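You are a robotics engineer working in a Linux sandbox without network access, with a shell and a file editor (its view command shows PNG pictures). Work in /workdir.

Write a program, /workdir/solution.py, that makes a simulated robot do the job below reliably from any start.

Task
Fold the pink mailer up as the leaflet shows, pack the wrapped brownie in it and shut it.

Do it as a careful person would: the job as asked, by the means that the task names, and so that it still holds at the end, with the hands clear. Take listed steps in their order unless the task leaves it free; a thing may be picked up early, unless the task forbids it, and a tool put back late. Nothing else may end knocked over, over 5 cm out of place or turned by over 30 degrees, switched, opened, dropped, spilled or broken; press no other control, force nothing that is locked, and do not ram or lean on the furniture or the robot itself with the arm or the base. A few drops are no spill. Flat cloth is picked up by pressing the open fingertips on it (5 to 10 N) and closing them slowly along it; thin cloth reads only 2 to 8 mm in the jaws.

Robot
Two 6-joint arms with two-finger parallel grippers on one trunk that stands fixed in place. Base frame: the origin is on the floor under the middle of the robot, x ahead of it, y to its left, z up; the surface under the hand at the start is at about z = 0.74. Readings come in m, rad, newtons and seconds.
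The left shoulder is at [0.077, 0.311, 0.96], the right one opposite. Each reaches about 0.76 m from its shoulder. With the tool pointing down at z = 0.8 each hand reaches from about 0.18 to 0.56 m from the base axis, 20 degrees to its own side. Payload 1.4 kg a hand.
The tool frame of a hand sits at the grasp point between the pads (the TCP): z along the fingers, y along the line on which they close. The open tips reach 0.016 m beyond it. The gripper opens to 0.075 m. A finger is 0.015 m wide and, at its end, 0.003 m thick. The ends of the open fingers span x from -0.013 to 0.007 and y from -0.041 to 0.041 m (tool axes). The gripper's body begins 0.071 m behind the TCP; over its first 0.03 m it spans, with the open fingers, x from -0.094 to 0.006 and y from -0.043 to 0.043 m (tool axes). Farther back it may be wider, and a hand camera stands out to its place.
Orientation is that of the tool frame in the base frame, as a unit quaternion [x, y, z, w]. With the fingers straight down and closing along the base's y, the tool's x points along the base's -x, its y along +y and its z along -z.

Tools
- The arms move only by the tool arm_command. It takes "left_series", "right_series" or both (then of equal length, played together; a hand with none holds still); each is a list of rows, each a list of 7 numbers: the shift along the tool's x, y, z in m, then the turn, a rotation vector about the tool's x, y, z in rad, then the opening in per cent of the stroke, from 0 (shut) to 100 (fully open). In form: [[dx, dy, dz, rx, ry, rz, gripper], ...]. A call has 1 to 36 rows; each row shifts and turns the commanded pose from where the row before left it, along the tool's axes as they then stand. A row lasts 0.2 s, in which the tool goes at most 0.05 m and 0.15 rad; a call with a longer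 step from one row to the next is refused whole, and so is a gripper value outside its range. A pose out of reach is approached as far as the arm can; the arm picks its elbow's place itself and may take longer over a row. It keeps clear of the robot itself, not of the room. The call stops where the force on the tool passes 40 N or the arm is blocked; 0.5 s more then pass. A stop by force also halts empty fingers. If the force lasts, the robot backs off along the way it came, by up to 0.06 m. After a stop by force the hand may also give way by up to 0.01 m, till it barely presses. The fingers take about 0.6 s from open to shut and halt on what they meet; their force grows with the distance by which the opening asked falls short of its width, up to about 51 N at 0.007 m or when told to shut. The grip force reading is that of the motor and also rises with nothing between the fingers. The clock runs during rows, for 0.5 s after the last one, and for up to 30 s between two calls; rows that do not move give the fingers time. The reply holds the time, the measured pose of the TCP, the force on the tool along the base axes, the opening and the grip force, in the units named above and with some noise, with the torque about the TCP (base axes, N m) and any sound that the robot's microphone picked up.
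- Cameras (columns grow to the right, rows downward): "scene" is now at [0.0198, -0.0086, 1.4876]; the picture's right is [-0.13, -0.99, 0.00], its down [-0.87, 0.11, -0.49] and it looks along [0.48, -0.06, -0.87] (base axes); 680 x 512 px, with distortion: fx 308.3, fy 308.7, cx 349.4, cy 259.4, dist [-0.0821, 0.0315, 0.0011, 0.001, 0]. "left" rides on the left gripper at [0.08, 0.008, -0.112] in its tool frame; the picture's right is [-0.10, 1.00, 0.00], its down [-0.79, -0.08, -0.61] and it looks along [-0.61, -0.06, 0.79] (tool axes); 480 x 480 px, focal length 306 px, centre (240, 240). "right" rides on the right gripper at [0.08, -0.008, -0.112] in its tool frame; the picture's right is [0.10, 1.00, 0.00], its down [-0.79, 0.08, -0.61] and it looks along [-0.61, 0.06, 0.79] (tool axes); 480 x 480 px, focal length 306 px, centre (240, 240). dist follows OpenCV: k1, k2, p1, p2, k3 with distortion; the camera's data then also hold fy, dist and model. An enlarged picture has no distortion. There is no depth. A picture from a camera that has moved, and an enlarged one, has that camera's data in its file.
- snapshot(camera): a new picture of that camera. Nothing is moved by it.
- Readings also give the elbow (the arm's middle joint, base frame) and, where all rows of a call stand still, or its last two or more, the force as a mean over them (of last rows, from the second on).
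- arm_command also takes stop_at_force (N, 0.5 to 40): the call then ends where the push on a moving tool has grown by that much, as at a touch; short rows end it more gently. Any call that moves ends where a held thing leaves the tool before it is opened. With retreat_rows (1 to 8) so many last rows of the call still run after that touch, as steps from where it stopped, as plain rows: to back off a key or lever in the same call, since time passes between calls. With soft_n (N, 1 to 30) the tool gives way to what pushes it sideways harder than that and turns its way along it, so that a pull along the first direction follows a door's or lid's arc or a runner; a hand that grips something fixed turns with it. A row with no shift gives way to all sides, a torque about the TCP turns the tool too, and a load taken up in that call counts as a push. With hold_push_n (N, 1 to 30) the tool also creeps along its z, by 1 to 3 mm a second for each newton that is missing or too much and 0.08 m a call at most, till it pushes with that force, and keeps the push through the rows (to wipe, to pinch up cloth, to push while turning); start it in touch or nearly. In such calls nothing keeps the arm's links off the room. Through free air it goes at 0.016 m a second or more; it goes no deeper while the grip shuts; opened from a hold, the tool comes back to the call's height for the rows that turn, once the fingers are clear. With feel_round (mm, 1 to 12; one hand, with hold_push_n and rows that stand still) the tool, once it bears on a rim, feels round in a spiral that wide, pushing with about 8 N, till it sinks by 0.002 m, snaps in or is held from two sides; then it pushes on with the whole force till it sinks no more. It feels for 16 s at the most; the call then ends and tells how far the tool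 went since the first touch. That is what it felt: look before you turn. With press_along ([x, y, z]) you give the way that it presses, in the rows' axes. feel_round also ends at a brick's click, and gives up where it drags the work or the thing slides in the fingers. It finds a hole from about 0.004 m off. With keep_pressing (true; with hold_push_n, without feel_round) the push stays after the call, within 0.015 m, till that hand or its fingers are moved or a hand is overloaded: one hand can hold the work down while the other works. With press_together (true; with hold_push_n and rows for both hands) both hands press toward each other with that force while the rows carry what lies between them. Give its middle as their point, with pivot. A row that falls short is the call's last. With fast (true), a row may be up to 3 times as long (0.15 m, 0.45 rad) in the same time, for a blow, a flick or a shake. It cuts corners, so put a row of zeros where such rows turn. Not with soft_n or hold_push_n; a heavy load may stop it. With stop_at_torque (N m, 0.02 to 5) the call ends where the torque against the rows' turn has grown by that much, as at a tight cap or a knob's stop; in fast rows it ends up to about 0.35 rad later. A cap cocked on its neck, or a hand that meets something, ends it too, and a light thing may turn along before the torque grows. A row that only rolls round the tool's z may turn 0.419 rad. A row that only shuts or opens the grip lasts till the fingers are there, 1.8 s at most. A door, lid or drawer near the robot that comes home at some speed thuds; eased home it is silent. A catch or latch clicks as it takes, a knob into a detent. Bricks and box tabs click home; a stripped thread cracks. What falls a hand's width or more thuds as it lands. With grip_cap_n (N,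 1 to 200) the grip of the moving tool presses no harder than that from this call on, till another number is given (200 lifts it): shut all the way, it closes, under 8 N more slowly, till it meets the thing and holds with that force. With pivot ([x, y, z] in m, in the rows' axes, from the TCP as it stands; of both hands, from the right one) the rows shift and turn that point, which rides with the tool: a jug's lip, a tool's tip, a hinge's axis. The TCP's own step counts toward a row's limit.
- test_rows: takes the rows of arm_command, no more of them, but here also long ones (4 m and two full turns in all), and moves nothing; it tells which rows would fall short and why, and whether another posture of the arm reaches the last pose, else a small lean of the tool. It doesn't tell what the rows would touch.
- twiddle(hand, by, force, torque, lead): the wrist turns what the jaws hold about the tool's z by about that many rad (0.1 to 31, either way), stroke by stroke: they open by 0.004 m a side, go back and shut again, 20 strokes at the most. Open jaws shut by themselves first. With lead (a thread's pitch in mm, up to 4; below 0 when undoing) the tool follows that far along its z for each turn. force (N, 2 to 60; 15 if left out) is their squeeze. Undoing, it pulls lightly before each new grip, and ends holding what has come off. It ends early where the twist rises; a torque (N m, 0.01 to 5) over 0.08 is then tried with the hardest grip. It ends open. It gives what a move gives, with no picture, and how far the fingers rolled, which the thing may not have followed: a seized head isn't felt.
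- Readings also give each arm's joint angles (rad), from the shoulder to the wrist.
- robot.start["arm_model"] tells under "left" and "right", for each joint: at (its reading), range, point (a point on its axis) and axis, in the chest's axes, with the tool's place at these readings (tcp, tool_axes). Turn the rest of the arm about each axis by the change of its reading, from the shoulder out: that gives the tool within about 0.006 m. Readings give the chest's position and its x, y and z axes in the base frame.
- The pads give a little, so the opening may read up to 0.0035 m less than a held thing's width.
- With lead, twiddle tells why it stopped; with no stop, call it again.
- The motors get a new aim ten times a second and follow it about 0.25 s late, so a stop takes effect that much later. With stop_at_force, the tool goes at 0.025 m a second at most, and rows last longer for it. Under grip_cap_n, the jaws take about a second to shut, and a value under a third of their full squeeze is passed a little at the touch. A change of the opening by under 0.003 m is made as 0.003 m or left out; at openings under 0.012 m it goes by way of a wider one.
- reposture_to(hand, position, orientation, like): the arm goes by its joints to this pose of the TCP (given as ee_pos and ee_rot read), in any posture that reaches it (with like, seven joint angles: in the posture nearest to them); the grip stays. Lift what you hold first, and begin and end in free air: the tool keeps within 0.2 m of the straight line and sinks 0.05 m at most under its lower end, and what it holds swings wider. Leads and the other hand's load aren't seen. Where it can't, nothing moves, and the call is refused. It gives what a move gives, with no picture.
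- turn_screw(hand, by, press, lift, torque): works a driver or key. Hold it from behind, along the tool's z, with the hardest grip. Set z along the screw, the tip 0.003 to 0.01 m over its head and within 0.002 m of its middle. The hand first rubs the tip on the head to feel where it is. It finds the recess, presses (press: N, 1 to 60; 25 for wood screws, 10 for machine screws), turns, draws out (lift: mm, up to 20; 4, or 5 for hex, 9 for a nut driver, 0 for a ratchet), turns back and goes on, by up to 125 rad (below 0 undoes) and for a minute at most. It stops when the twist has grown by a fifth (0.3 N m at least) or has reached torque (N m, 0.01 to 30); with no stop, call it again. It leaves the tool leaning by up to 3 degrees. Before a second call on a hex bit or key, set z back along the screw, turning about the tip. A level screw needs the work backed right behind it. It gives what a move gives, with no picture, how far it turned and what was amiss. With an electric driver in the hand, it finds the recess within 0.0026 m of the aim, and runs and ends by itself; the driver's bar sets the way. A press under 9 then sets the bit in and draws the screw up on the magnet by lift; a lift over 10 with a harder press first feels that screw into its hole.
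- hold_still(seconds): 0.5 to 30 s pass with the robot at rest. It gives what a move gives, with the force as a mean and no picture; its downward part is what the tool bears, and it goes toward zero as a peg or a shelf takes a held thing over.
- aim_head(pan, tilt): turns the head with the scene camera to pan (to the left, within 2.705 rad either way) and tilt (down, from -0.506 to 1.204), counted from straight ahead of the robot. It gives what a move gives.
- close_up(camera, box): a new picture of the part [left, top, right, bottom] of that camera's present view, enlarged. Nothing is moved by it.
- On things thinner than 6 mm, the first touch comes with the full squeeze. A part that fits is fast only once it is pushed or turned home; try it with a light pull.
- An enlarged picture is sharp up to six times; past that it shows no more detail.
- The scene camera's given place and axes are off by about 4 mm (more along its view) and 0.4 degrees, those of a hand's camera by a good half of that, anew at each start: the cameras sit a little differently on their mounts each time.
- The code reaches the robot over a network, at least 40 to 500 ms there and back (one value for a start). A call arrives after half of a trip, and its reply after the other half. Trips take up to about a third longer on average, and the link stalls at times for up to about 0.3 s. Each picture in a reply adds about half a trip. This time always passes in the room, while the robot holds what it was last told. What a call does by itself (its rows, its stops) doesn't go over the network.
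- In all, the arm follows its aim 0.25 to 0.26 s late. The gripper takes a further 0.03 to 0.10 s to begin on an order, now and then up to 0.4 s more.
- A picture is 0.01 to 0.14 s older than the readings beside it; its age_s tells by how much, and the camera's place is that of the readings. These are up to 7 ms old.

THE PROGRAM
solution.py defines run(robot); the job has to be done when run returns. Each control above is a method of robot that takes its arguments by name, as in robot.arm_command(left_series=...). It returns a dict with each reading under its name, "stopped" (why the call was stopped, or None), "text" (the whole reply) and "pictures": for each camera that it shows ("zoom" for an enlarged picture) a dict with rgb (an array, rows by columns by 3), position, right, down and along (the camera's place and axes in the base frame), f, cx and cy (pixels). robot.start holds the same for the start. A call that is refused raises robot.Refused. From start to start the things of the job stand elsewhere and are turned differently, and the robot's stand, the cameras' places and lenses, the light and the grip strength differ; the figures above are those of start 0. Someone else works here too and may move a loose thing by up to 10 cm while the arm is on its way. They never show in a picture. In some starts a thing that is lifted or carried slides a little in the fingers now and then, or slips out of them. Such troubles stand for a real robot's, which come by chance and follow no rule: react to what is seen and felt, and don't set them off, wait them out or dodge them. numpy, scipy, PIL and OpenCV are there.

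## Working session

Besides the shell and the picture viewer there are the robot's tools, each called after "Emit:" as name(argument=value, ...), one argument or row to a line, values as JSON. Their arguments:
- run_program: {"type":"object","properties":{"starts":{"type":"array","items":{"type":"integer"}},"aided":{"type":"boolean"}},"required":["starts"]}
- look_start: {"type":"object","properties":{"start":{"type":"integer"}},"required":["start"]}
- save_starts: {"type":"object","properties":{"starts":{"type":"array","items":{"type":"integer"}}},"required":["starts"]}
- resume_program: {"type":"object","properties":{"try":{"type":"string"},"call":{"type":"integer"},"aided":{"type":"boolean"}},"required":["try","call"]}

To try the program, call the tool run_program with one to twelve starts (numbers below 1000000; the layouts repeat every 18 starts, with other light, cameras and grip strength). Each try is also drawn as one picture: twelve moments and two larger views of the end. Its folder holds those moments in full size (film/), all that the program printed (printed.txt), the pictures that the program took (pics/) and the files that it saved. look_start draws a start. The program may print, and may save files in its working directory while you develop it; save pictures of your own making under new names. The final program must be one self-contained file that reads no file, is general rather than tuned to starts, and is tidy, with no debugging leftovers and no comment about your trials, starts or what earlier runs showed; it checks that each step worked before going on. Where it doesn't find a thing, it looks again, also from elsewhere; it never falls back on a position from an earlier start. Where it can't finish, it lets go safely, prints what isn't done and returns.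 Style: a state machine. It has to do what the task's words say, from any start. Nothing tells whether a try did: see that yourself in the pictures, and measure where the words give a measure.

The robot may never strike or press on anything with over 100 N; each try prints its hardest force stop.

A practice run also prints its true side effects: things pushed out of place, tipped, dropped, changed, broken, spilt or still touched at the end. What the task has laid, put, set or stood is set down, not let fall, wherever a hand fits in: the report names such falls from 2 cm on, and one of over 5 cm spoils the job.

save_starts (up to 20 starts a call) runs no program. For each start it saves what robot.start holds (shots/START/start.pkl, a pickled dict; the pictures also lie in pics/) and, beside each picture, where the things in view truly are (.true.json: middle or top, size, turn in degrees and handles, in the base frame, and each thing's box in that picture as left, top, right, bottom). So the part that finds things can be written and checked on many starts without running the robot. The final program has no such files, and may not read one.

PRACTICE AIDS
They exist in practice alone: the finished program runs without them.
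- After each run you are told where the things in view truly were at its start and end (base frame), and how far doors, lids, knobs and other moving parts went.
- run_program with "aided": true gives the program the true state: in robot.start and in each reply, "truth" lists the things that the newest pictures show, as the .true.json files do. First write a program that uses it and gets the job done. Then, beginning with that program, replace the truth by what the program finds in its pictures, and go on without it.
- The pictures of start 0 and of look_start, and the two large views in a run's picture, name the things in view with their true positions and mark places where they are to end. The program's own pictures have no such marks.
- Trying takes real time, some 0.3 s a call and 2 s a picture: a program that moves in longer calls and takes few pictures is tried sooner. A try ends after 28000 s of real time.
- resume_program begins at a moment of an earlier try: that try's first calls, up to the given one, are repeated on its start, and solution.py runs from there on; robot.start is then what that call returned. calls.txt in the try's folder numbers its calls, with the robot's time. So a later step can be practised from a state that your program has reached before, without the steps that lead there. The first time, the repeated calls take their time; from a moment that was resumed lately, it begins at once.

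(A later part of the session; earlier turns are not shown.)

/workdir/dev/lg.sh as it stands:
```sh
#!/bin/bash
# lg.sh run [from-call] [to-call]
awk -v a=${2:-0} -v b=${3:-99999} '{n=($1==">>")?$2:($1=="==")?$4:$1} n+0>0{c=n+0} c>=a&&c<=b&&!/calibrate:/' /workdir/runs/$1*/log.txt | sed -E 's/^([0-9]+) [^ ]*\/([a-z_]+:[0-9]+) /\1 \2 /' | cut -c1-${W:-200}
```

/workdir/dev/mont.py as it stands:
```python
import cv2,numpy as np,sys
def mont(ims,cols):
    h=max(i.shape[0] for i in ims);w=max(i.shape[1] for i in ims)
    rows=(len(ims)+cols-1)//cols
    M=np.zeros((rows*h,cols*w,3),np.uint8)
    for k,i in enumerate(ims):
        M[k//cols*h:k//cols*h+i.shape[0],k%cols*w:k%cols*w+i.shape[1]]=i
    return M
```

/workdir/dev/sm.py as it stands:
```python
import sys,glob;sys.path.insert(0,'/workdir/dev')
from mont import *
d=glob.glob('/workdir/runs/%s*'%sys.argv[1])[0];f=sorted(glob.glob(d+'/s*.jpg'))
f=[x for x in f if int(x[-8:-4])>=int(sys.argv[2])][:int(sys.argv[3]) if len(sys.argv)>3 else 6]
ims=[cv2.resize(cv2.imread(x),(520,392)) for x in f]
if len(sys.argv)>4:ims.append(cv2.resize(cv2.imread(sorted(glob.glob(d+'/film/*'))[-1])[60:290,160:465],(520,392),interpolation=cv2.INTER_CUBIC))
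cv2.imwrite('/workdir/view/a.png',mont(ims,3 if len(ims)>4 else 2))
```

```bash
cd /workdir && dev/lg.sh 068_start0 206 | cut -c1-150 | grep -v -E "let_go|take_brownie|squeeze_wing:120[0-9]x"; python3 dev/sm.py 068_start0 350 4 1
```

```text
206 SEE 1066/fold_ear:1091/measure:804 [392.8  -6.1 -89. ] err[-2.2  3.9  0. ] met0.93 wr0.01 back65/65 RFE93/92 RBE88/88
== hold_ears call 206 t 563.5
207 hold_ears:1448 R(83,8,95) m(-2,-2,-0) g38 
208 hold_ears:1449 R(85,32,39) m(-1,-6,-3) g38 
209 hold_ears:1450 R(85,33,40) m(0,-4,-2) g3 box(396,-9,741,-89,0) RBE=90
210 hold_ears:1452 R(85,18,27) m(-0,-2,-0) g3 F1.6 back=87
211 hold_ears:1453 R(86,18,27) m(1,-0,-1) g3 
212 hold_ears:1455 R(85,18,27) m(0,-0,-0) g19 back=82 RBE=88
213 SEE hold_ears:1456/measure:804 [393.   -6.3 -89. ] err[-3.   3.7 -0. ] met0.87 wr0.05 front90/90 back82/82
214 hold_ears:1457 R(82,8,24) m(-3,-1,0) g19 
215 hold_ears:1457 R(83,8,24) m(-2,-1,0) g19 
216 hold_ears:1457 R(83,9,24) m(-3,-1,0) g19 
217 hold_ears:1457 R(83,10,24) m(-3,0,1) g19 
218 hold_ears:1458 R(83,10,24) m(-2,0,0) g3 RBE=93
219 bear_on:1177 R(83,9,22) m(-2,1,4) g3 F4.3 
220 bear_on:1186 R(83,9,21) m(-2,1,3) g3 F5.2 
221 bear_on:1186 R(83,8,21) m(-2,1,3) g3 F6.0 
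222 bear_on:1186 R(83,8,21) m(-2,0,3) g2 F6.9 
223 bear_on:1186 R(84,7,20) m(-2,-0,2) g3 F7.8 
224 bear_on:1186 R(84,6,19) m(-1,-1,1) g3 F8.6 
225 hold_ears:1460 R(84,6,19) m(-1,-1,0) g3 F8.6 back=85
226 hold_ears:1461 R(84,9,21) m(-0,2,2) g2 F4.0 
227 hold_ears:1462 L(-40,-57,31) m(1,1,1) g2 
228 hold_ears:1463 L(-41,-57,30) m(0,0,0) g16 
229 SEE hold_ears:1464/measure:804 [393.3  -6.2 -89.1] err[-2.7  3.8 -0.1] met0.89 wr0.05 front91/91 back85/85
233 hold_ears:1472 L(-189,-41,99) m(1,-1,-1) g30 
234 SEE hold_ears:1473/measure:804 [393.   -6.3 -89.1] err[-3.   3.7 -0.1] met0.93 wr0.04 front91/91 back85/85 LW21/20
== fold_left_side call 234 t 622.4
235 fold_left_side:1481 L(-114,94,125) m(0,6,5) g0 F2.0 box(401,-7,741,-93,0) lid=-6 RFE=88 RBE=88 LW=-18
236 fold_left_side:1483 L(-192,-2,85) m(-2,-2,-5) g0 lid=-1
237 roll_side:1112 L(-240,-17,34) m(-5,8,-6) g0 
238 roll_side:1113 L(-229,-36,5) m(-1,-1,1) g0 
239 roll_side:1115 R(87,6,22) m(0,-0,0) g2 box(394,-8,751,-90,5) RO=5
240 roll_side:1116 L(-185,-27,3) m(-0,-2,-1) g0 
241 roll_side:1117 R(82,7,20) m(-2,1,1) g3 F5.0 box(397,-5,743,-90,1) RO=1 LO=9 LT=5 LI=4
242 SEE 485/roll_side:1118/measure:804 [393.3  -3.  -90.4] err[-3.7  2.  -0.4] met0.77 wr0.04 front92/91 back84/85 LO14/9
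244 roll_side:1121 L(-64,-7,49) m(-0,-2,-2) g61 F2.2 box(397,-8,741,-90,0) RFE=90 RBE=90 LBE=90 LW=-3 LO=90 LT=80 LI=10
245 roll_side:1122 L(-70,-11,17) m(4,-6,-4) g38 F4.1 LT=97 LI=52
246 roll_side:1123 L(-79,-6,17) m(8,-1,1) g15 box(399,-12,741,-91,0) LT=71 LI=102
   >> 247 ['stopped in row 1 (left hand): the held thing left the tool; the commanded pose is now the measured one']
248 lock_side:1130 L(-81,-6,17) m(4,-6,-4) g14 box(399,-10,742,-91,0) LFE=90
249 lock_side:1131 L(-84,-4,18) m(1,-4,-3) g9 LI=111
250 lock_side:1133 L(-85,-11,13) m(0,-11,-8) g9 F18.0 
251 lock_side:1134 L(-82,-5,17) m(3,6,4) g9 LI=109
252 lock_side:1137 L(-81,-7,17) m(4,4,4) g14 LI=103
253 lock_side:1130 L(-83,-6,17) m(2,-6,-4) g14 box(400,-8,741,-92,0) 
254 lock_side:1131 L(-85,-5,18) m(-0,-5,-3) g9 LI=110
255 lock_side:1133 L(-86,-12,12) m(-1,-12,-9) g9 F24.0 RFE=88
   >> 256 ["left hand out of reach, approached as far as the arm can: row 1 (row 1: the arm would meet the robot's body; short by 0.015 m and 0.052 ra
257 lock_side:1134 L(-84,-5,19) m(2,8,6) g9 
258 lock_side:1137 L(-84,-5,19) m(2,7,6) g14 
259 lock_side:1130 L(-83,5,30) m(2,5,9) g14 
260 lock_side:1131 L(-85,5,31) m(0,5,10) g9 
   >> 261 ['heard: click, click']
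261 lock_side:1133 L(-86,-12,8) m(-1,-12,-13) g10 F16.0 box(398,-7,741,-90,0) RBE=88 LT=82 LI=98
262 lock_side:1134 L(-86,-10,9) m(1,2,1) g10 
263 fold_left_side:1487 L(-86,-10,9) m(1,2,1) g8 
264 fold_left_side:1488 L(-85,-11,8) m(1,1,0) g8 F5.0 
== fold_right_side call 267 t 709.9
268 fold_right_side:1497 R(199,-20,104) m(9,-0,-6) g26 
269 SEE ld_right_side:1498/measure:804 [394.   -2.  -90.9] err[-3.   3.   0.1] met0.96 wr0.00 RFE90/89 RBE86/86
270 roll_side:1112 R(239,-18,35) m(4,7,-5) g0 
272 roll_side:1113 R(229,-34,4) m(1,1,0) g0 back=87
273 roll_side:1115 L(-82,-5,22) m(4,8,10) g8 box(403,-10,766,-92,7) 
274 roll_side:1116 R(185,-27,4) m(0,-2,0) g0 
275 roll_side:1117 L(-86,-13,10) m(-0,0,2) g8 F5.0 box(397,-5,744,-90,0) RO=8 RT=4 RI=4
276 SEE 500/roll_side:1118/measure:804 [393.3   0.2 -90.4] err[-2.7  3.2 -0.4] met0.92 wr0.00 front92/90 back86/87 RO11/8
278 roll_side:1121 R(66,-5,50) m(3,0,-1) g60 F2.2 box(395,-1,742,-90,1) RBE=90 RO=90 RT=81 RI=10
279 roll_side:1122 R(70,-10,21) m(-5,-5,-1) g37 F4.1 RT=98 RI=48
   >> 280 ['stopped in row 7 (right hand): the held thing left the tool; the commanded pose is now the measured one']
281 roll_side:1123 R(81,-3,24) m(-5,2,8) g16 box(397,0,742,-90,0) RT=71 RI=104
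282 lock_side:1130 R(82,-0,23) m(-3,-0,2) g16 
283 lock_side:1131 R(83,0,23) m(-2,0,2) g12 RI=107
   >> 284 ['heard: click, click']
284 lock_side:1133 R(86,-8,8) m(1,-8,-13) g10 F18.0 box(397,-2,741,-90,0) RT=84 RI=96
285 lock_side:1134 R(84,-3,11) m(-2,5,3) g9 
289 fold_right_side:1504 L(-202,-23,131) m(-2,7,1) g24 
293 fold_right_side:1504 R(203,-23,132) m(3,7,2) g24 
294 SEE ld_right_side:1505/measure:804 [395.3   3.3 -89.3] err[-2.7  3.3 -0.3] met0.78 wr0.00 RO90/90 LO90/90
== pack call 294 t 779.4
295 park:943 R(328,-127,189) m(-3,3,-1) g24 
297 BROWNIE True 0.87 [ 526. -231.   90.] ([0.531, -0.236, 0.754], -90.0, 0)
306 pack:1531 R(217,-16,33) m(2,-6,-2) g52 brownie(384,-213,777,-93,16) 
307 SEE pack:1532/measure:804 [395.7   3.2 -89.2] err[-2.3  3.2 -0.2] met0.82 wr0.00 
308 pack:1534 R(2,-8,92) m(-2,0,-0) g52 brownie(389,1,836,-92,18) 
309 pack:1536 R(7,11,25) m(3,-2,-1) g52 brownie(409,-3,764,-93,17) 
310 pack:1536 R(4,13,26) m(0,0,-0) g52 brownie(412,0,765,-93,17) 
311 pack:1537 R(3,15,25) m(-1,1,3) g52 
312 pack:1538 R(2,14,26) m(-2,0,4) g59 brownie(415,1,757,-94,0) 
313 pack:1539 R(171,-25,124) m(1,5,4) g59 
314 pack:1540 R(169,-27,124) m(-1,3,4) g59 
315 SEE pack:1541/measure:804 [395.6   3.2 -89.2] err[-2.4  3.2 -0.2] met0.85 wr0.05 
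316 BROWNIE True 0.80 [411.6   4.2  87. ] ([0.415, 0.001, 0.757], -94.0, 0)
== fold_wings call 316 t 829.3
317 fold_wings:1548 L(-168,0,140) m(2,0,0) g38 
318 pinch:954 L(-125,55,155) m(-2,-1,-2) g38 
320 pinch:955 L(-48,55,118) m(2,-1,3) g38 
321 pinch:956 L(-48,57,118) m(2,0,3) g2 lid=1
322 fold_wings:1550 R(175,3,137) m(5,3,-3) g8 
323 SEE fold_wings:1551/measure:804 [395.4   3.6 -89.4] err[-2.6  3.6  0.6] met0.76 wr0.05 
324 squeeze_wing:1215 R(146,71,129) m(1,-1,-1) g8 
325 squeeze_wing:1216 R(115,74,118) m(0,1,3) g5 
326 squeeze_wing:1217 R(81,45,116) m(2,0,1) g50 F2.1 box(396,0,742,-91,0) brownie(413,0,757,-95,0) RW=91
327 squeeze_wing:1218 R(48,50,114) m(3,-3,-1) g12 F0.0 RW=165
328 squeeze_wing:1219 R(48,52,114) m(2,-1,-1) g6 F0.0 RW=172
329 fold_wings:1553 L(-47,57,117) m(3,0,2) g8 box(398,1,742,-91,0) brownie(415,2,757,-95,0) 
330 fold_wings:1554 L(-141,61,136) m(-1,4,1) g8 box(398,3,742,-92,0) 
331 squeeze_wing:1215 L(-145,74,131) m(-0,2,1) g8 
332 squeeze_wing:1216 L(-114,73,116) m(0,1,1) g3 brownie(416,4,757,-96,0) LW=3
333 squeeze_wing:1217 L(-79,43,116) m(-0,-1,1) g50 F2.1 box(396,6,741,-91,0) brownie(413,6,757,-95,0) LW=97
334 squeeze_wing:1218 L(-49,54,115) m(-4,2,0) g12 F0.0 box(399,6,741,-92,0) brownie(416,6,757,-96,0) LW=165
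335 squeeze_wing:1219 L(-48,56,115) m(-3,3,0) g7 F0.0 LW=172
336 release_wing:1224 R(45,54,114) m(-1,2,-1) g12 F0.0 box(401,1,741,-89,0) brownie(417,3,757,-93,0) RW=164
337 release_wing:1225 R(150,27,132) m(0,2,2) g66 box(402,-2,741,-87,0) brownie(418,0,757,-92,0) RW=104
338 SEE fold_wings:1557/measure:804 [398.7   0.9 -87.1] err[-3.3  2.9 -0.1] met0.73 wr0.06 RW104/104
== shut_lid call 338 t 887.8
339 shut_lid:1565 R(101,95,202) m(-4,4,2) g29 
340 shut_lid:1566 R(-15,91,208) m(-0,0,-1) g29 
341 bear_on:1177 R(-11,67,210) m(5,5,-1) g32 F4.0 L(-46,58,115) m(0,7,0) g6 F2.7 box(408,-5,742,-87,0) brownie(424,-3,757,-91,0) tuck=13
342 bear_on:1186 R(-10,66,210) m(5,4,-1) g32 F4.8 
343 bear_on:1186 R(-10,64,210) m(5,2,-2) g32 F5.6 
344 bear_on:1177 R(-11,46,195) m(5,-4,-5) g35 F5.7 L(-45,58,115) m(1,7,0) g6 F2.0 tuck=51
345 bear_on:1177 R(-11,39,177) m(5,-5,-7) g38 F5.1 L(-45,57,115) m(2,6,0) g6 F0.9 tuck=79
346 bear_on:1177 R(-11,40,164) m(5,-1,-5) g40 F4.1 L(-44,56,115) m(3,5,0) g6 tuck=98
347 bear_on:1177 R(-16,41,158) m(0,-0,-1) g41 F3.4 L(-44,58,115) m(2,7,0) g6 tuck=108
348 release_wing:1224 L(-45,55,116) m(2,4,1) g12 lid=4 LW=163
349 release_wing:1225 L(-148,27,132) m(2,2,2) g66 box(408,-3,741,-86,0) brownie(424,-1,757,-91,0) LW=104
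350 SEE shut_lid:1573/measure:804 [405.3  -0.6 -86.1] err[-2.7  2.4 -0.1] met0.76 wr0.04 
351 shut_lid:1574 L(-9,72,12) m(1,-4,0) g0 
352 shut_lid:1576 L(-9,65,6) m(1,0,0) g0 
353 shut_lid:1577 L(-12,64,-3) m(-2,-0,-5) g0 F10.0 
354 SEE shut_lid:1578/measure:804 [405.7  -0.2 -86.1] err[-3.3  2.8 -0.1] met0.69 wr0.04 
355 bear_on:1177 R(-12,13,142) m(2,-4,-5) g38 F5.4 back=91 lid=16 tuck=116
356 bear_on:1177 R(-8,2,131) m(4,4,-0) g42 F5.1 box(410,-4,741,-86,0) brownie(427,-2,757,-90,0) lid=25
357 bear_on:1177 R(-7,-9,117) m(3,7,6) g44 F5.2 lid=37
358 bear_on:1186 R(-6,-9,117) m(4,7,5) g44 F5.7 
359 bear_on:1186 R(-6,-9,117) m(4,7,5) g44 F6.2 
360 bear_on:1186 R(-7,-10,116) m(3,6,5) g44 F6.8 
361 bear_on:1186 R(-6,-11,115) m(3,5,4) g43 F7.4 
362 bear_on:1186 R(-5,-14,112) m(5,2,1) g43 F8.0 lid=41 tuck=113
363 bear_on:1177 R(4,-34,77) m(12,-11,-19) g48 F8.1 box(410,-8,741,-87,0) brownie(427,-6,757,-91,0) lid=73 tuck=89
364 bear_on:1177 R(6,-34,70) m(12,-8,-10) g51 F6.6 lid=77
365 bear_on:1177 R(1,-32,68) m(6,-5,-3) g54 F5.8 box(412,-5,741,-88,0) brownie(430,-3,757,-92,0) tuck=87
366 shut_lid:1582 R(-10,-53,73) m(7,-4,-8) g59 F3.4 lid=81 tuck=69
367 shut_lid:1583 R(-9,-55,63) m(7,-2,0) g58 F12.0 lid=87 tuck=43
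368 leave:927 R(12,-48,136) m(-1,5,3) g59 lid=52 tuck=56
369 leave:927 L(-100,98,43) m(0,4,1) g0 
== check_shut call 369 t 960.3
370 park:943 L(-338,-111,193) m(1,2,3) g0 R(319,-157,190) m(-1,1,0) g59 
371 SEE check_shut:1591/measure:804 [409.4  -1.7 -87.1] err[-1.6  3.3 -0.1] met0.48 wr0.01 lid91/52 tuck90/56
373 SEE check_shut:1591/measure:808 [408.9  -1.2 -87.1] err[-2.1  3.8 -0.1] met0.46 wr0.01 lid89/52 tuck90/56
```

View /workdir/view/a.png

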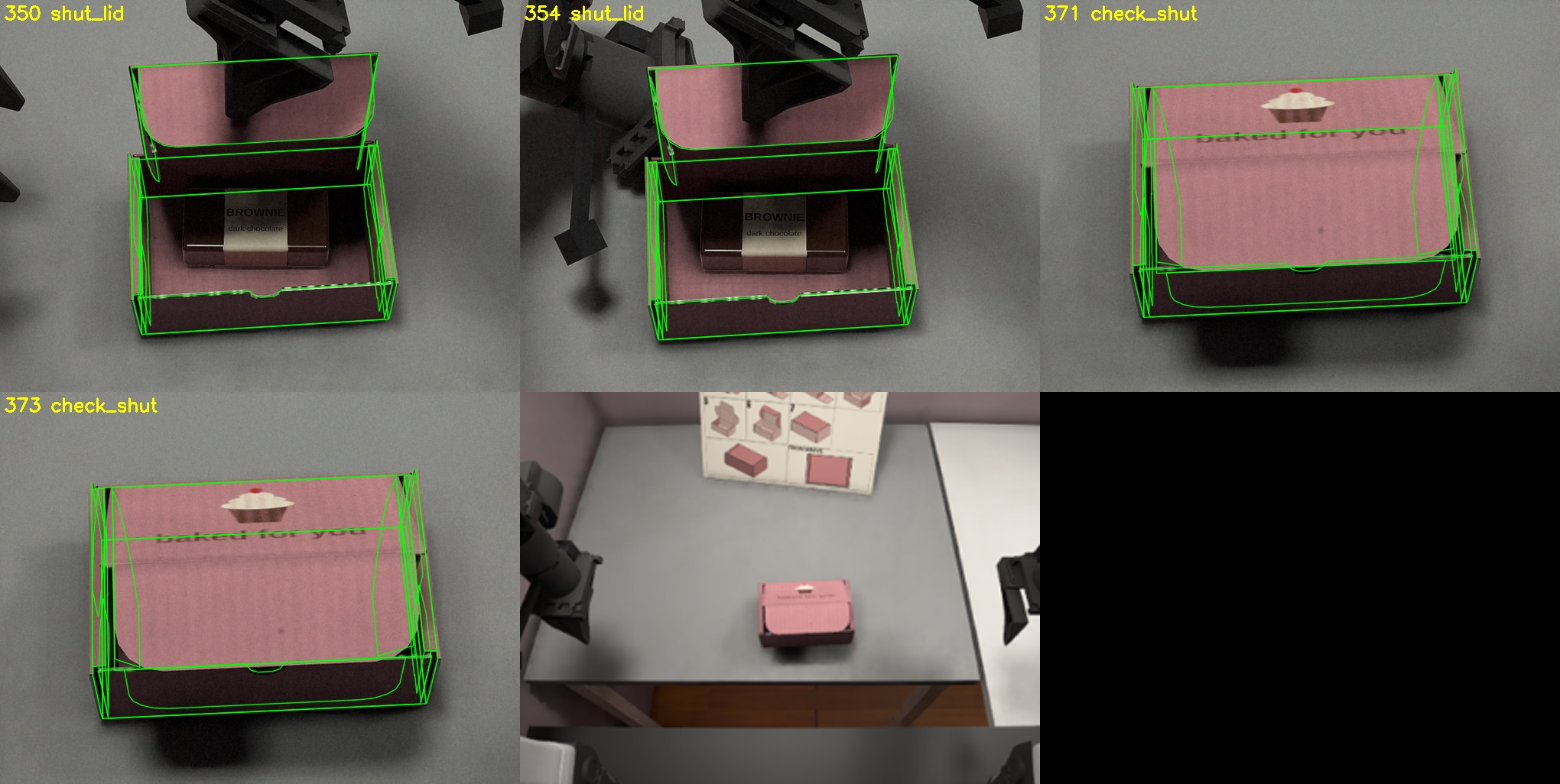

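```bash
cd /workdir; dev/lg.sh 068_start2 106 | cut -c1-170 | grep -v -E "hold_down:94[89]|drag:"; dev/lg.sh 068_start3 168 | cut -c1-200;  dev/lg.sh 068_start1 125 | cut -c1-150
```

```text
CAL True [(9, array([-0.3, -2.4,  0.5]), array([ 5.2, -5.2, -3.5]), array([ 9.7,  1.5, -4.8, 37.3, 42. , 13.6])), (9, array([-3.5,  2.1, -2.6]), array([-2. ,  0.1, -3.6])
== lift_wing call 106 t 235.3
107 hold_down:947 R(50,173,56) m(0,1,-4) g0 
110 SEE lift_wing:1311/measure:804 [332.5  -0.6 -85.7] err[-2.5 -2.6 -0.7] met0.97 wr0.00 
111 scoop:1052 L(-98,174,50) m(-2,-0,-2) g75 
112 scoop:1053 L(-98,176,14) m(-2,2,1) g75 
113 scoop:1053 L(-96,175,13) m(-1,1,-1) g75 
114 scoop:1053 L(-97,173,12) m(-2,-1,-2) g75 
115 scoop:1053 L(-97,173,12) m(-2,-1,-1) g75 
116 scoop:1054 L(-82,172,8) m(7,-2,1) g75 F10.1 
117 scoop:1057 L(-71,172,44) m(5,-2,2) g75 F7.1 LW=47
118 scoop:1059 L(-183,139,94) m(-2,-1,2) g75 LW=21
119 SEE ng:1312/scoop:1061/measure:804 [332.6  -0.6 -85.7] err[-2.4 -2.6 -0.7] met0.96 wr0.00 LW20/21
120 leave:927 R(67,153,46) m(-3,1,3) g0 
== lift_lid call 120 t 266.5
121 hold_down:947 R(48,-25,41) m(3,-5,-4) g0 
124 SEE lift_lid:1327/measure:804 [334.    1.  -85.7] err[-3.  -2.  -0.7] met0.96 wr0.01 
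125 lift_lid:1328 L(-137,173,59) m(0,-2,-7) g75 
126 lift_lid:1329 L(-124,175,40) m(-1,0,1) g75 
127 lift_lid:1329 L(-124,175,38) m(-1,-0,-1) g75 
128 lift_lid:1329 L(-124,175,39) m(-1,0,0) g75 
129 lift_lid:1329 L(-124,176,38) m(-1,1,-1) g75 
130 lift_lid:1330 L(-47,177,38) m(-0,2,-0) g75 F2.5 back=4
132 lift_lid:1332 L(-48,161,65) m(-1,-4,-3) g75 back=24
133 leave:927 L(-156,166,74) m(1,2,0) g75 
134 leave:927 R(43,-19,38) m(-3,2,5) g0 
135 SEE lift_lid:1336/measure:804 [335.7   1.7 -85.9] err[-2.3 -2.3  0.1] met0.90 wr0.00 back26/24
== raise_back call 135 t 304.0
136 hold_down:947 R(128,-14,32) m(0,1,-1) g0 
139 SEE raise_back:1353/measure:804 [335.7   1.5 -85.8] err[-2.3 -2.5  0.2] met0.91 wr0.00 back26/23
140 raise_back:1356 L(-170,177,21) m(2,-2,-1) g0 
141 raise_back:1357 L(-63,179,20) m(-1,1,-3) g0 LW=24
143 raise_back:1358 L(-50,20,39) m(0,-4,2) g0 F4.3 back=138 RBE=-4 LBE=-4
144 raise_back:1359 L(-52,14,26) m(-2,-0,3) g0 F23.5 back=147 RBE=-20 LBE=-20
145 raise_back:1360 L(-58,109,87) m(-0,-2,-4) g0 box(332,5,742,-83,0) back=82 RBE=-10 LBE=-10
146 leave:927 L(-167,114,90) m(1,4,-1) g0 
147 leave:927 R(155,-10,56) m(-3,5,3) g0 
148 raise_back:1363 L(-199,-0,102) m(1,-0,2) g0 
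149 SEE raise_back:1364/measure:804 [329.3   2.5 -83.3] err[-2.7 -2.5 -0.3] met0.94 wr0.00 back82/82 RBE-11/-10 LBE-11/-10
== bend_front call 149 t 344.6
154 SEE :1371/drag_to:1003/measure:804 [375.7   1.6 -87.2] err[-2.3 -3.4 -0.2] met0.91 wr0.00 
159 SEE :1371/drag_to:1003/measure:804 [387.7  -0.1 -88.6] err[-2.3 -3.1 -0.6] met0.93 wr0.00 
160 hold_down:947 L(-14,-23,59) m(1,-5,-1) g0 box(392,0,741,-89,0) 
163 SEE bend_front:1373/measure:804 [389.   -3.1 -89.8] err[-3.  -3.1 -0.8] met0.86 wr0.00 
164 scoop:1052 R(105,-80,53) m(-2,0,1) g75 
165 scoop:1053 R(107,-80,14) m(0,0,0) g75 
166 scoop:1054 R(96,-84,7) m(-5,-4,0) g75 F6.6 
167 scoop:1057 R(83,-83,41) m(-3,-3,-3) g75 F4.0 RFE=45
168 scoop:1059 R(191,-79,93) m(-1,1,1) g75 RFE=19
169 SEE nt:1383/scoop:1061/measure:804 [389.1  -2.9 -89.9] err[-2.9 -2.9 -0.9] met0.87 wr0.00 RFE16/19
170 bend_front:1384 R(142,-96,61) m(0,-1,-3) g75 
171 bend_front:1385 R(130,-95,40) m(0,0,2) g75 
172 bend_front:1385 R(130,-95,39) m(-0,-0,1) g75 
173 bend_front:1385 R(130,-95,39) m(-0,-0,1) g75 
174 bend_front:1385 R(130,-95,39) m(-0,-0,1) g75 
175 bend_front:1386 R(77,-108,37) m(1,-2,-0) g75 F1.0 RFE=25
176 bend_front:1387 R(61,-106,36) m(5,0,-1) g75 F4.0 front=8 RFE=30
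177 bend_front:1388 R(60,-97,49) m(5,-1,-8) g75 F6.5 front=25 RFE=37
178 bend_front:1389 R(59,-67,65) m(6,3,-10) g75 F6.5 front=67 RFE=39
179 bend_front:1390 R(58,-104,47) m(2,-1,-3) g75 front=33 RFE=34
180 leave:927 R(145,-101,73) m(-1,1,-1) g75 RFE=20
181 SEE bend_front:1392/measure:804 [390.7  -2.5 -89.4] err[-2.3 -2.5 -0.4] met0.88 wr0.00 front31/32 RFE17/20
== raise_front call 181 t 416.2
182 raise_front:1408 R(97,-88,79) m(-3,-3,2) g75 
183 raise_front:1409 R(42,-88,7) m(2,-2,-0) g69 
   >> 184 ['stops so far: 1, the hardest at 40 N', 'stopped in row 6 (left hand): the force on the tool passed its limit at 40 N (the readings are from after the stop); t
184 raise_front:1410 R(37,-76,9) m(-3,-10,-16) g59 F3.2 
!! SETBACK 184
168 bend_front:1388 R(61,-96,48) m(6,1,-9) g75 F6.5 front=25 RFE=38
169 bend_front:1389 R(60,-63,66) m(6,7,-9) g75 F6.5 box(391,-1,741,-89,0) front=71 RFE=40
170 bend_front:1390 R(57,-103,49) m(2,0,-1) g74 front=35 RFE=38
171 leave:927 R(145,-93,74) m(-1,10,-1) g74 RFE=24
172 SEE bend_front:1392/measure:804 [394.2  -1.1 -88.6] err[ 3.2 -0.1  0.4] met0.77 wr0.01 front28/34 RFE17/24
== raise_front call 172 t 413.7
173 raise_front:1408 R(98,-87,80) m(-2,-1,3) g74 
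174 raise_front:1409 R(41,-85,8) m(1,1,1) g69 
   >> 175 ['stops so far: 1, the hardest at 40 N', 'stopped in row 6 (left hand): the force on the tool passed its limit at 40 N (the readings are from after the stop); the commanded pose is now the m
175 raise_front:1410 R(38,-75,11) m(-2,-9,-14) g58 F3.3 
!! SETBACK 175
125 hold_down:948 R(47,-19,12) m(2,1,1) g0 
126 hold_down:949 R(55,-22,-2) m(10,-2,-5) g0 F22.0 
127 SEE lift_lid:1327/measure:804 [337.5  -1.8 -92.7] err[8.5 4.2 0.3] met0.96 wr0.01 
128 lift_lid:1328 L(-136,176,59) m(1,1,-6) g75 
129 lift_lid:1329 L(-125,175,39) m(-1,-0,1) g75 
130 lift_lid:1329 L(-124,176,39) m(-1,1,1) g75 
131 lift_lid:1329 L(-124,176,39) m(-1,1,1) g75 
132 lift_lid:1329 L(-124,175,40) m(-1,0,1) g75 
133 lift_lid:1330 L(-48,177,40) m(-1,2,2) g75 F2.5 back=3
134 lift_lid:1332 L(-47,163,65) m(-0,-1,-3) g75 back=24
135 leave:927 L(-158,172,73) m(-1,7,0) g75 
136 leave:927 R(42,-17,39) m(-4,4,6) g0 box(330,-5,742,-93,0) 
137 SEE lift_lid:1336/measure:804 [338.3  -1.3 -92.8] err[8.3 3.7 0.2] met0.93 wr0.01 back25/24
== raise_back call 137 t 319.5
138 hold_down:947 R(128,-14,33) m(-0,1,0) g0 
139 hold_down:948 R(127,-15,12) m(-1,-0,1) g0 
140 hold_down:949 R(129,-14,0) m(1,1,-3) g0 F19.0 
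141 SEE raise_back:1353/measure:804 [338.2  -1.4 -92.8] err[8.2 3.6 0.2] met0.94 wr0.00 back25/24
141 raise_back:1356 L(-158,166,72) m(-1,3,-1) g75 
!! SETBACK 141
```

```bash
cd /workdir && ls && wc -l src/* && cat src/a_base* src/b_arm*
```

```text
__pycache__
dev
old
pics
runs
shots
solution.py
src
start0
state
view
   83 src/a_base.py
  288 src/b_arm.py
  113 src/c_see.py
  358 src/d_mailer.py
  385 src/e_job.py
  391 src/f_states.py
 1618 total
import itertools
import re

import cv2
import numpy as np
from scipy.optimize import least_squares
from scipy.spatial.transform import Rotation

MM = 0.001
DEG = np.pi / 180
X, Y, Z = np.eye(3)


class Trouble(Exception):
    """A step cannot be finished."""


def require(condition, trouble):
    if not condition:
        raise Trouble(trouble)


# ---------------------------------------------------------------- geometry

def unit(v):
    v = np.asarray(v, float)
    return v / np.linalg.norm(v)


def rot(v):
    return cv2.Rodrigues(np.asarray(v, float))[0]


def rotvec(R):
    return Rotation.from_matrix(R).as_rotvec()


def pose(p=(0, 0, 0), R=None):
    T = np.eye(4)
    T[:3, 3] = p
    if R is not None:
        T[:3, :3] = R
    return T


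def pose6(x):
    return pose(x[:3], rot(x[3:]))


def inv(T):
    return pose(-T[:3, :3].T @ T[:3, 3], T[:3, :3].T)


def apply(T, p):
    return np.asarray(p, float) @ T[:3, :3].T + T[:3, 3]


def shifted(T, d):
    return pose(T[:3, 3] + d, T[:3, :3])


def turn_about(point, v):
    R = rot(v)
    return pose(point - R @ point, R)


def gap6(A, B):
    """Shift and turn that lead from pose A to pose B."""
    return np.r_[B[:3, 3] - A[:3, 3], rotvec(B[:3, :3] @ A[:3, :3].T)]


def blend(A, B, t):
    d = gap6(A, B) * t
    return pose(A[:3, 3] + d[:3], rot(d[3:]) @ A[:3, :3])


def facing(z, x):
    """Rotation with the fingers along z and the camera's side towards x."""
    z = unit(z)
    x = unit(np.asarray(x, float) - z * np.dot(x, z))
    return np.c_[x, np.cross(z, x), z]


# -------------------------------------------------------------------- arms

JOINTS = [0, 1, 3, 4, 5, 6]
STIFFNESS = np.array([80, 80, 80, 10, 10, 10.0])      # N m / rad
DRAG = [[0.009, 0.006, 0.017, 0.017, 0.020, 0.016],   # rad that friction holds a joint back, moving up
        [0.004, 0.013, 0.019, 0.022, 0.019, 0.013]]   # and down
MOST_LEAD = 0.13                                      # an aim farther beyond the tool makes the robot stop as blocked
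OPEN = 75                                             # mm between the fingers
TIP = np.array([0.0, 0.0, 0.016])                     # middle of the fingers' ends, from the TCP
TIP_CORNERS = np.array([(0.0045, y, 0.0157) for y in (-0.0397, 0.0397)])   # what its camera sees of an open hand's ends
# The hand's corners that stand out farthest, from the fingertips: its camera, its jaws' rail and its wrist.
HAND = np.array([(0.102, y, z) for y in (-0.02, 0.02) for z in (-0.122, -0.158)]
                + [(x, y, -0.095) for x in (0.006, -0.094) for y in (-0.046, 0.046)] + [(-0.01, 0, -0.2)])
TRUNK_FRONT, TRUNK_TOP = 0.15, 0.90                   # the plate that the shoulders stand on
# Expected size of each calibration term: base, joint zeros, camera mount, gear play, sag.
CALIBRATION_SPREAD = np.r_[[0.01] * 3, [0.02] * 3, [0.06] * 6, [0.004] * 3, [0.01] * 3, [0.002] * 6, [0.1] * 6]


class Chain:
    """The arm's kinematics as the motors know them."""

    def __init__(self, model, chest):
        self.at = np.array(model["at"])[JOINTS]
        self.low, self.high = np.array(model["range"])[JOINTS].T
        self.point = np.array(model["point"])[JOINTS] + chest
        self.axis = np.array([unit(model["axis"][j]) for j in JOINTS])
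        axes = Rotation.from_matrix(np.array(model["tool_axes"]).T).as_matrix()
        self.tool = pose(np.array(model["tcp"]) + chest, axes)

    def forward(self, q):
        """Tool pose, joint axes and joint points."""
        R, t = np.eye(3), np.zeros(3)
        axes, points = np.empty((6, 3)), np.empty((6, 3))
        for j in range(6):
            axes[j], points[j] = R @ self.axis[j], R @ self.point[j] + t
            R = R @ rot(self.axis[j] * (q[j] - self.at[j]))
            t = points[j] - R @ self.point[j]
        return pose(t, R) @ self.tool, axes, points

    def jacobian(self, q, at=(0, 0, 0)):
        T, axes, points = self.forward(q)
        return np.vstack([np.cross(axes, apply(T, at) - points).T, axes.T])

    def weight_torque(self, q):
        T, axes, points = self.forward(q)
        moment = np.cross(apply(T, [-0.04, 0, -0.12]) - points, -8 * Z)
        moment[:3] += np.cross((points[2] + points[3]) / 2 - points[:3], -15 * Z)
        moment[:2] += np.cross((points[2] - points[1]) / 2, -15 * Z)
        return (axes * moment).sum(1)


class Arm:
    """One arm: where its fingertips truly are, and what to command to get them somewhere."""

    def __init__(self, name, start):
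        self.name = name
        self.side = 1 if name == "right" else -1
        self.chain = Chain(start["arm_model"][name], start["chest position"])
        self.aim = self.read_pose(start)
        self.mount = inv(self.aim) @ Picture(start["pictures"][name]).pose
        self.grip = OPEN
        self.way = np.zeros(6)                        # the way each joint last moved
        self.push = np.zeros(3)
        self.load = 0                                 # N that the fingers carry
        self.adrift = False
        self.known = 0                                # pictures that its calibration rests on
        self.drag = np.array(DRAG)
        self.terms = np.zeros(len(CALIBRATION_SPREAD))
        self.tip_from_camera = inv(self.mount) @ pose(TIP)
        self.update(start)
        self.goal = self.tip

    def read_pose(self, reply):
        return pose(reply[self.name + "_ee_pos"], Rotation.from_quat(reply[self.name + "_ee_rot"]).as_matrix())

    def refine(self, q, T, trust):
        """Joint angles near q that agree with the tool pose T."""
        weight = np.array([1, 1, 1, 0.15, 0.15, 0.15]) * trust
        A = self.chain.jacobian(q) * weight[:, None]
        self.q = q + np.linalg.solve(A.T @ A + np.eye(6), A.T @ (gap6(self.chain.forward(q)[0], T) * weight))

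    def learn(self):
        """After a move through free air, correct the friction of the joints that moved."""
        short = (self.planned - self.q) * self.way
        for j in np.nonzero((self.travel > 0.015) & (np.abs(short) < 0.02))[0]:
            self.drag[int(self.way[j] < 0), j] += 0.2 * (short[j] - 0.001)

    def update(self, reply):
        self.refine(np.array(reply[self.name + "_joint angles"])[JOINTS], self.read_pose(reply), 3)
        self.gap = reply[self.name + "_finger_gap"] / MM

    def camera_at(self, q, way, terms=None):
        t = self.terms if terms is None else terms
        sag = t[24:30] * self.chain.weight_torque(q) / STIFFNESS
        T = self.chain.forward(q + t[6:12] + (t[18:24] - 0.0025) * way + sag)[0]
        base = shifted(turn_about(self.chain.point[0], t[3:6]), t[:3])
        return base @ T @ pose6(t[12:18]) @ self.mount

    def tip_at(self, q, way):
        return self.camera_at(q, way) @ self.tip_from_camera

    @property
    def camera(self):
        return self.camera_at(self.q, self.way)

    @property
    def tip(self):
        return self.tip_at(self.q, self.way)

    def solve(self, T, q=None):
        """Joint readings that put the fingertips at T, or None if T is out of reach."""
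        q = self.chain.at if q is None else q
        weight = np.array([1, 1, 1, 0.2, 0.2, 0.2])
        for _ in range(50):
            miss = gap6(self.tip_at(q, 0), T) * weight
            if np.abs(miss).max() < 5e-5:
                return q
            A = self.chain.jacobian(q, TIP) * weight[:, None]
            step = np.linalg.solve(A.T @ A + 1e-5 * np.eye(6), A.T @ miss)
            q = np.clip(q + step * min(1, 0.4 / np.abs(step).max()), self.chain.low + 0.06, self.chain.high - 0.06)
        return None

    def reaches(self, T):
        corners = apply(T, HAND)
        clear = (corners[:, 0] > TRUNK_FRONT + 0.015) | (corners[:, 2] > TRUNK_TOP + 0.02)
        return clear.all() and self.solve(T) is not None

    def stiffness(self, direction):
        """Newtons that it takes to push the fingertips a metre that way."""
        return 1 / ((self.chain.jacobian(self.q, TIP)[:3].T @ direction) ** 2 / STIFFNESS).sum()

    def friction(self, q, way):
        """How far the command has to lead each joint to keep it moving that way."""
        lead = np.where(way > 0, self.drag[0], self.drag[1])
        lead[1] += 0.0023 * abs(self.chain.weight_torque(q)[1])
        return lead * way

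    def plan(self, steps):
        """Motor aims and grips, row by row, for a list of Steps."""
        rows, way = [], self.way
        reached = turned = q = self.planned if self.push.any() else self.q
        T, push = self.goal, self.push
        for step in steps:
            end = T if step.pose is None else step.pose
            grip = self.grip if step.grip is None else step.grip
            d = gap6(T, end)
            n = max(step.rows, int(np.ceil(max(np.linalg.norm(d[:3]), 0.17 * np.linalg.norm(d[3:])) / (step.pace * MM))))
            for k in range(1, n + 1):
                q = self.solve(blend(T, end, k / n), q)
                if q is None:
                    raise Trouble(f"the {self.name} hand cannot reach {np.round(end[:3, 3], 3)}")
                need = q - (self.terms[18:24] - 0.0025) * way - reached
                moving = np.abs(need) > 0.002
                new_way = np.where(moving, np.sign(need), way)
                if k == 1 and (new_way != way).any():
                    rows.append((self.motor_aim(reached, new_way, push), self.grip))
                turned, way = np.where(new_way != way, reached, turned), new_way
                reached = np.where(moving, q - (self.terms[18:24] - 0.0025) * way, reached)
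                force = push + (step.push - push) * k / n
                rows.append((self.motor_aim(reached, way, force), self.grip + (grip - self.grip) * k / n))
            T, push, self.grip = end, step.push, grip
        self.goal, self.push, self.way = T, push, way
        self.planned, self.travel = reached, np.abs(reached - turned)
        return rows

    def motor_aim(self, q, way, force):
        lean = self.chain.jacobian(q, TIP)[:3].T @ (force + self.load * Z) / STIFFNESS
        lean *= min(1, MOST_LEAD / (np.linalg.norm(self.chain.jacobian(q)[:3] @ lean) + 1e-9))
        return self.chain.forward(np.clip(q + self.friction(q, way) + lean, self.chain.low, self.chain.high))[0]

    def row(self, aim, grip):
        """The row of arm_command that takes the motors' aim there."""
        step, self.aim = inv(self.aim) @ aim, aim
        return np.r_[step[:3, 3], rotvec(step[:3, :3]), np.clip(100 * grip / OPEN, 0, 100)].tolist()

    def calibrate(self, views):
        """Fit the arm's errors to (joints, ways, true camera pose) triples; returns the usual miss that is left."""
        weight = np.r_[[1 / 0.0006] * 3, [1 / 0.003] * 3]

        def misses(x):
            gaps = [gap6(self.camera_at(q, way, x * CALIBRATION_SPREAD), T) * weight for q, way, T in views]
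            return np.r_[np.concatenate(gaps), x]

        fit = least_squares(misses, self.terms / CALIBRATION_SPREAD, loss="soft_l1", f_scale=2, max_nfev=15)
        self.terms = fit.x * CALIBRATION_SPREAD
        self.goal = self.tip
        return np.median(np.linalg.norm((fit.fun[:6 * len(views)].reshape(-1, 6) / weight)[:, :3], axis=1))

    def find_tips(self, picture, ends):
        """Place the fingertips by the pixels at which the hand's camera has seen the end of each."""
        if all(ends):
            seen = np.array([np.median(pixels, 0) for pixels in ends])
            fit = least_squares(lambda x: (picture.pixels(apply(inv(self.mount), TIP_CORNERS + x)) - seen).ravel(), np.zeros(3))
            self.tip_from_camera = inv(self.mount) @ pose(TIP + fit.x)
            self.goal = self.tip


class Step:
    """A straight piece of a hand's path: end pose, mm a row, opening in mm, and force to bear on the work."""

    def __init__(self, pose=None, pace=20, grip=None, push=(0, 0, 0), rows=1):
        self.pose, self.pace, self.grip, self.push, self.rows = pose, pace, grip, np.array(push, float), rows


class Hands:
    """Both arms behind the robot's arm_command."""

    def __init__(self, robot):
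        self.robot = robot
        self.left, self.right = Arm("left", robot.start), Arm("right", robot.start)
        self.both = (self.left, self.right)
        self.reply = robot.start
        self.clicks = 0

    def take(self, reply):
        self.reply = reply
        self.clicks += sum(line.count("click") for line in reply["text"].splitlines() if line.startswith("heard"))
        for arm in self.both:
            arm.update(reply)

    def move(self, paths):
        """Play {arm: [Step, ...]} together."""
        plans = {arm: arm.plan(steps) for arm, steps in paths.items()}
        count = max(map(len, plans.values()))
        todo = [{arm: rows[min(k, len(rows) - 1)] for arm, rows in plans.items()} for k in range(count)]
        while todo:
            series, played = {arm.name + "_series": [] for arm in todo[0]}, []
            for k, ends in enumerate(todo):
                gaps = [gap6(arm.aim, T) for arm, (T, _) in ends.items()]
                parts = 1 + int(max(max(np.linalg.norm(d[:3]) / 0.049, np.linalg.norm(d[3:]) / 0.148) for d in gaps))
                if len(played) + parts > 36:
                    break
                for left_over in range(parts, 0, -1):
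                    for arm, (T, grip) in ends.items():
                        series[arm.name + "_series"].append(arm.row(blend(arm.aim, T, 1 / left_over), grip))
                    played.append((k, {arm: arm.aim for arm in ends}))
            self.take(self.robot.arm_command(**series))
            stop, short = self.reply["stopped"], re.search(r"out of reach.*?row (\d+).*?short by ([\d.]+)", self.reply["text"])
            if stop:
                holding = {arm: (arm.aim, arm.grip) for arm in self.both if arm not in plans and arm.push.any()}
                self.lose_aims()
                require("left the tool" in stop, "the arms were " + stop)
                k, _ = played[int(re.search(r"row (\d+)", stop)[1]) - 1]
                todo = [{**ends, **holding} for ends in todo[min(k + 1, len(todo) - 1):]]
                continue
            k, aims = played[int(short[1]) - 1 if short else -1]
            for arm, aim in aims.items():
                arm.aim, arm.adrift = aim, arm.adrift or bool(short)
            require(not short or float(short[2]) < 0.025, "a pose was out of reach")
            todo = todo[k + 1:]

    def grip(self, arm, opening, force=200):
        """Work the fingers alone, to this opening or till they press with this force."""
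        arm.grip, arm.load = opening, 0
        rows = [[0, 0, 0, 0, 0, 0, 100 * opening / OPEN]] * (3 if force > 50 else 6)
        self.take(self.robot.arm_command(**{arm.name + "_series": rows}, grip_cap_n=force))
        if self.reply["stopped"]:
            self.lose_aims()

    def lose_aims(self):
        """A stop sets both arms' aims to about where they stand."""
        for arm in self.both:
            arm.aim, arm.adrift = arm.read_pose(self.reply), True

    def anchor(self, arm):
        """In free air, tell the arm its aim outright, which a stop may have shifted."""
        self.take(self.robot.reposture_to(hand=arm.name, position=arm.aim[:3, 3].tolist(), like=self.reply[arm.name + "_joint angles"],
                                          orientation=Rotation.from_matrix(arm.aim[:3, :3]).as_quat().tolist()))
        arm.adrift = False

    def glide(self, paths):
        """Move through free air, come to rest, and learn from where the arms end."""
        for arm in paths:
            if arm.adrift:
                self.anchor(arm)
        self.move({arm: steps + [Step(push=steps[-1].push, rows=2)] for arm, steps in paths.items()})
        for arm in paths:
            arm.learn()

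    def place(self, paths, within=0.001):
        """Glide, then correct until the fingertips are where they should be."""
        self.glide(paths)
        for _ in range(3):
            off = [arm for arm in paths if np.linalg.norm(arm.tip[:3, 3] - arm.goal[:3, 3]) > within]
            if off:
                self.move({arm: [Step(rows=2)] for arm in off})
```

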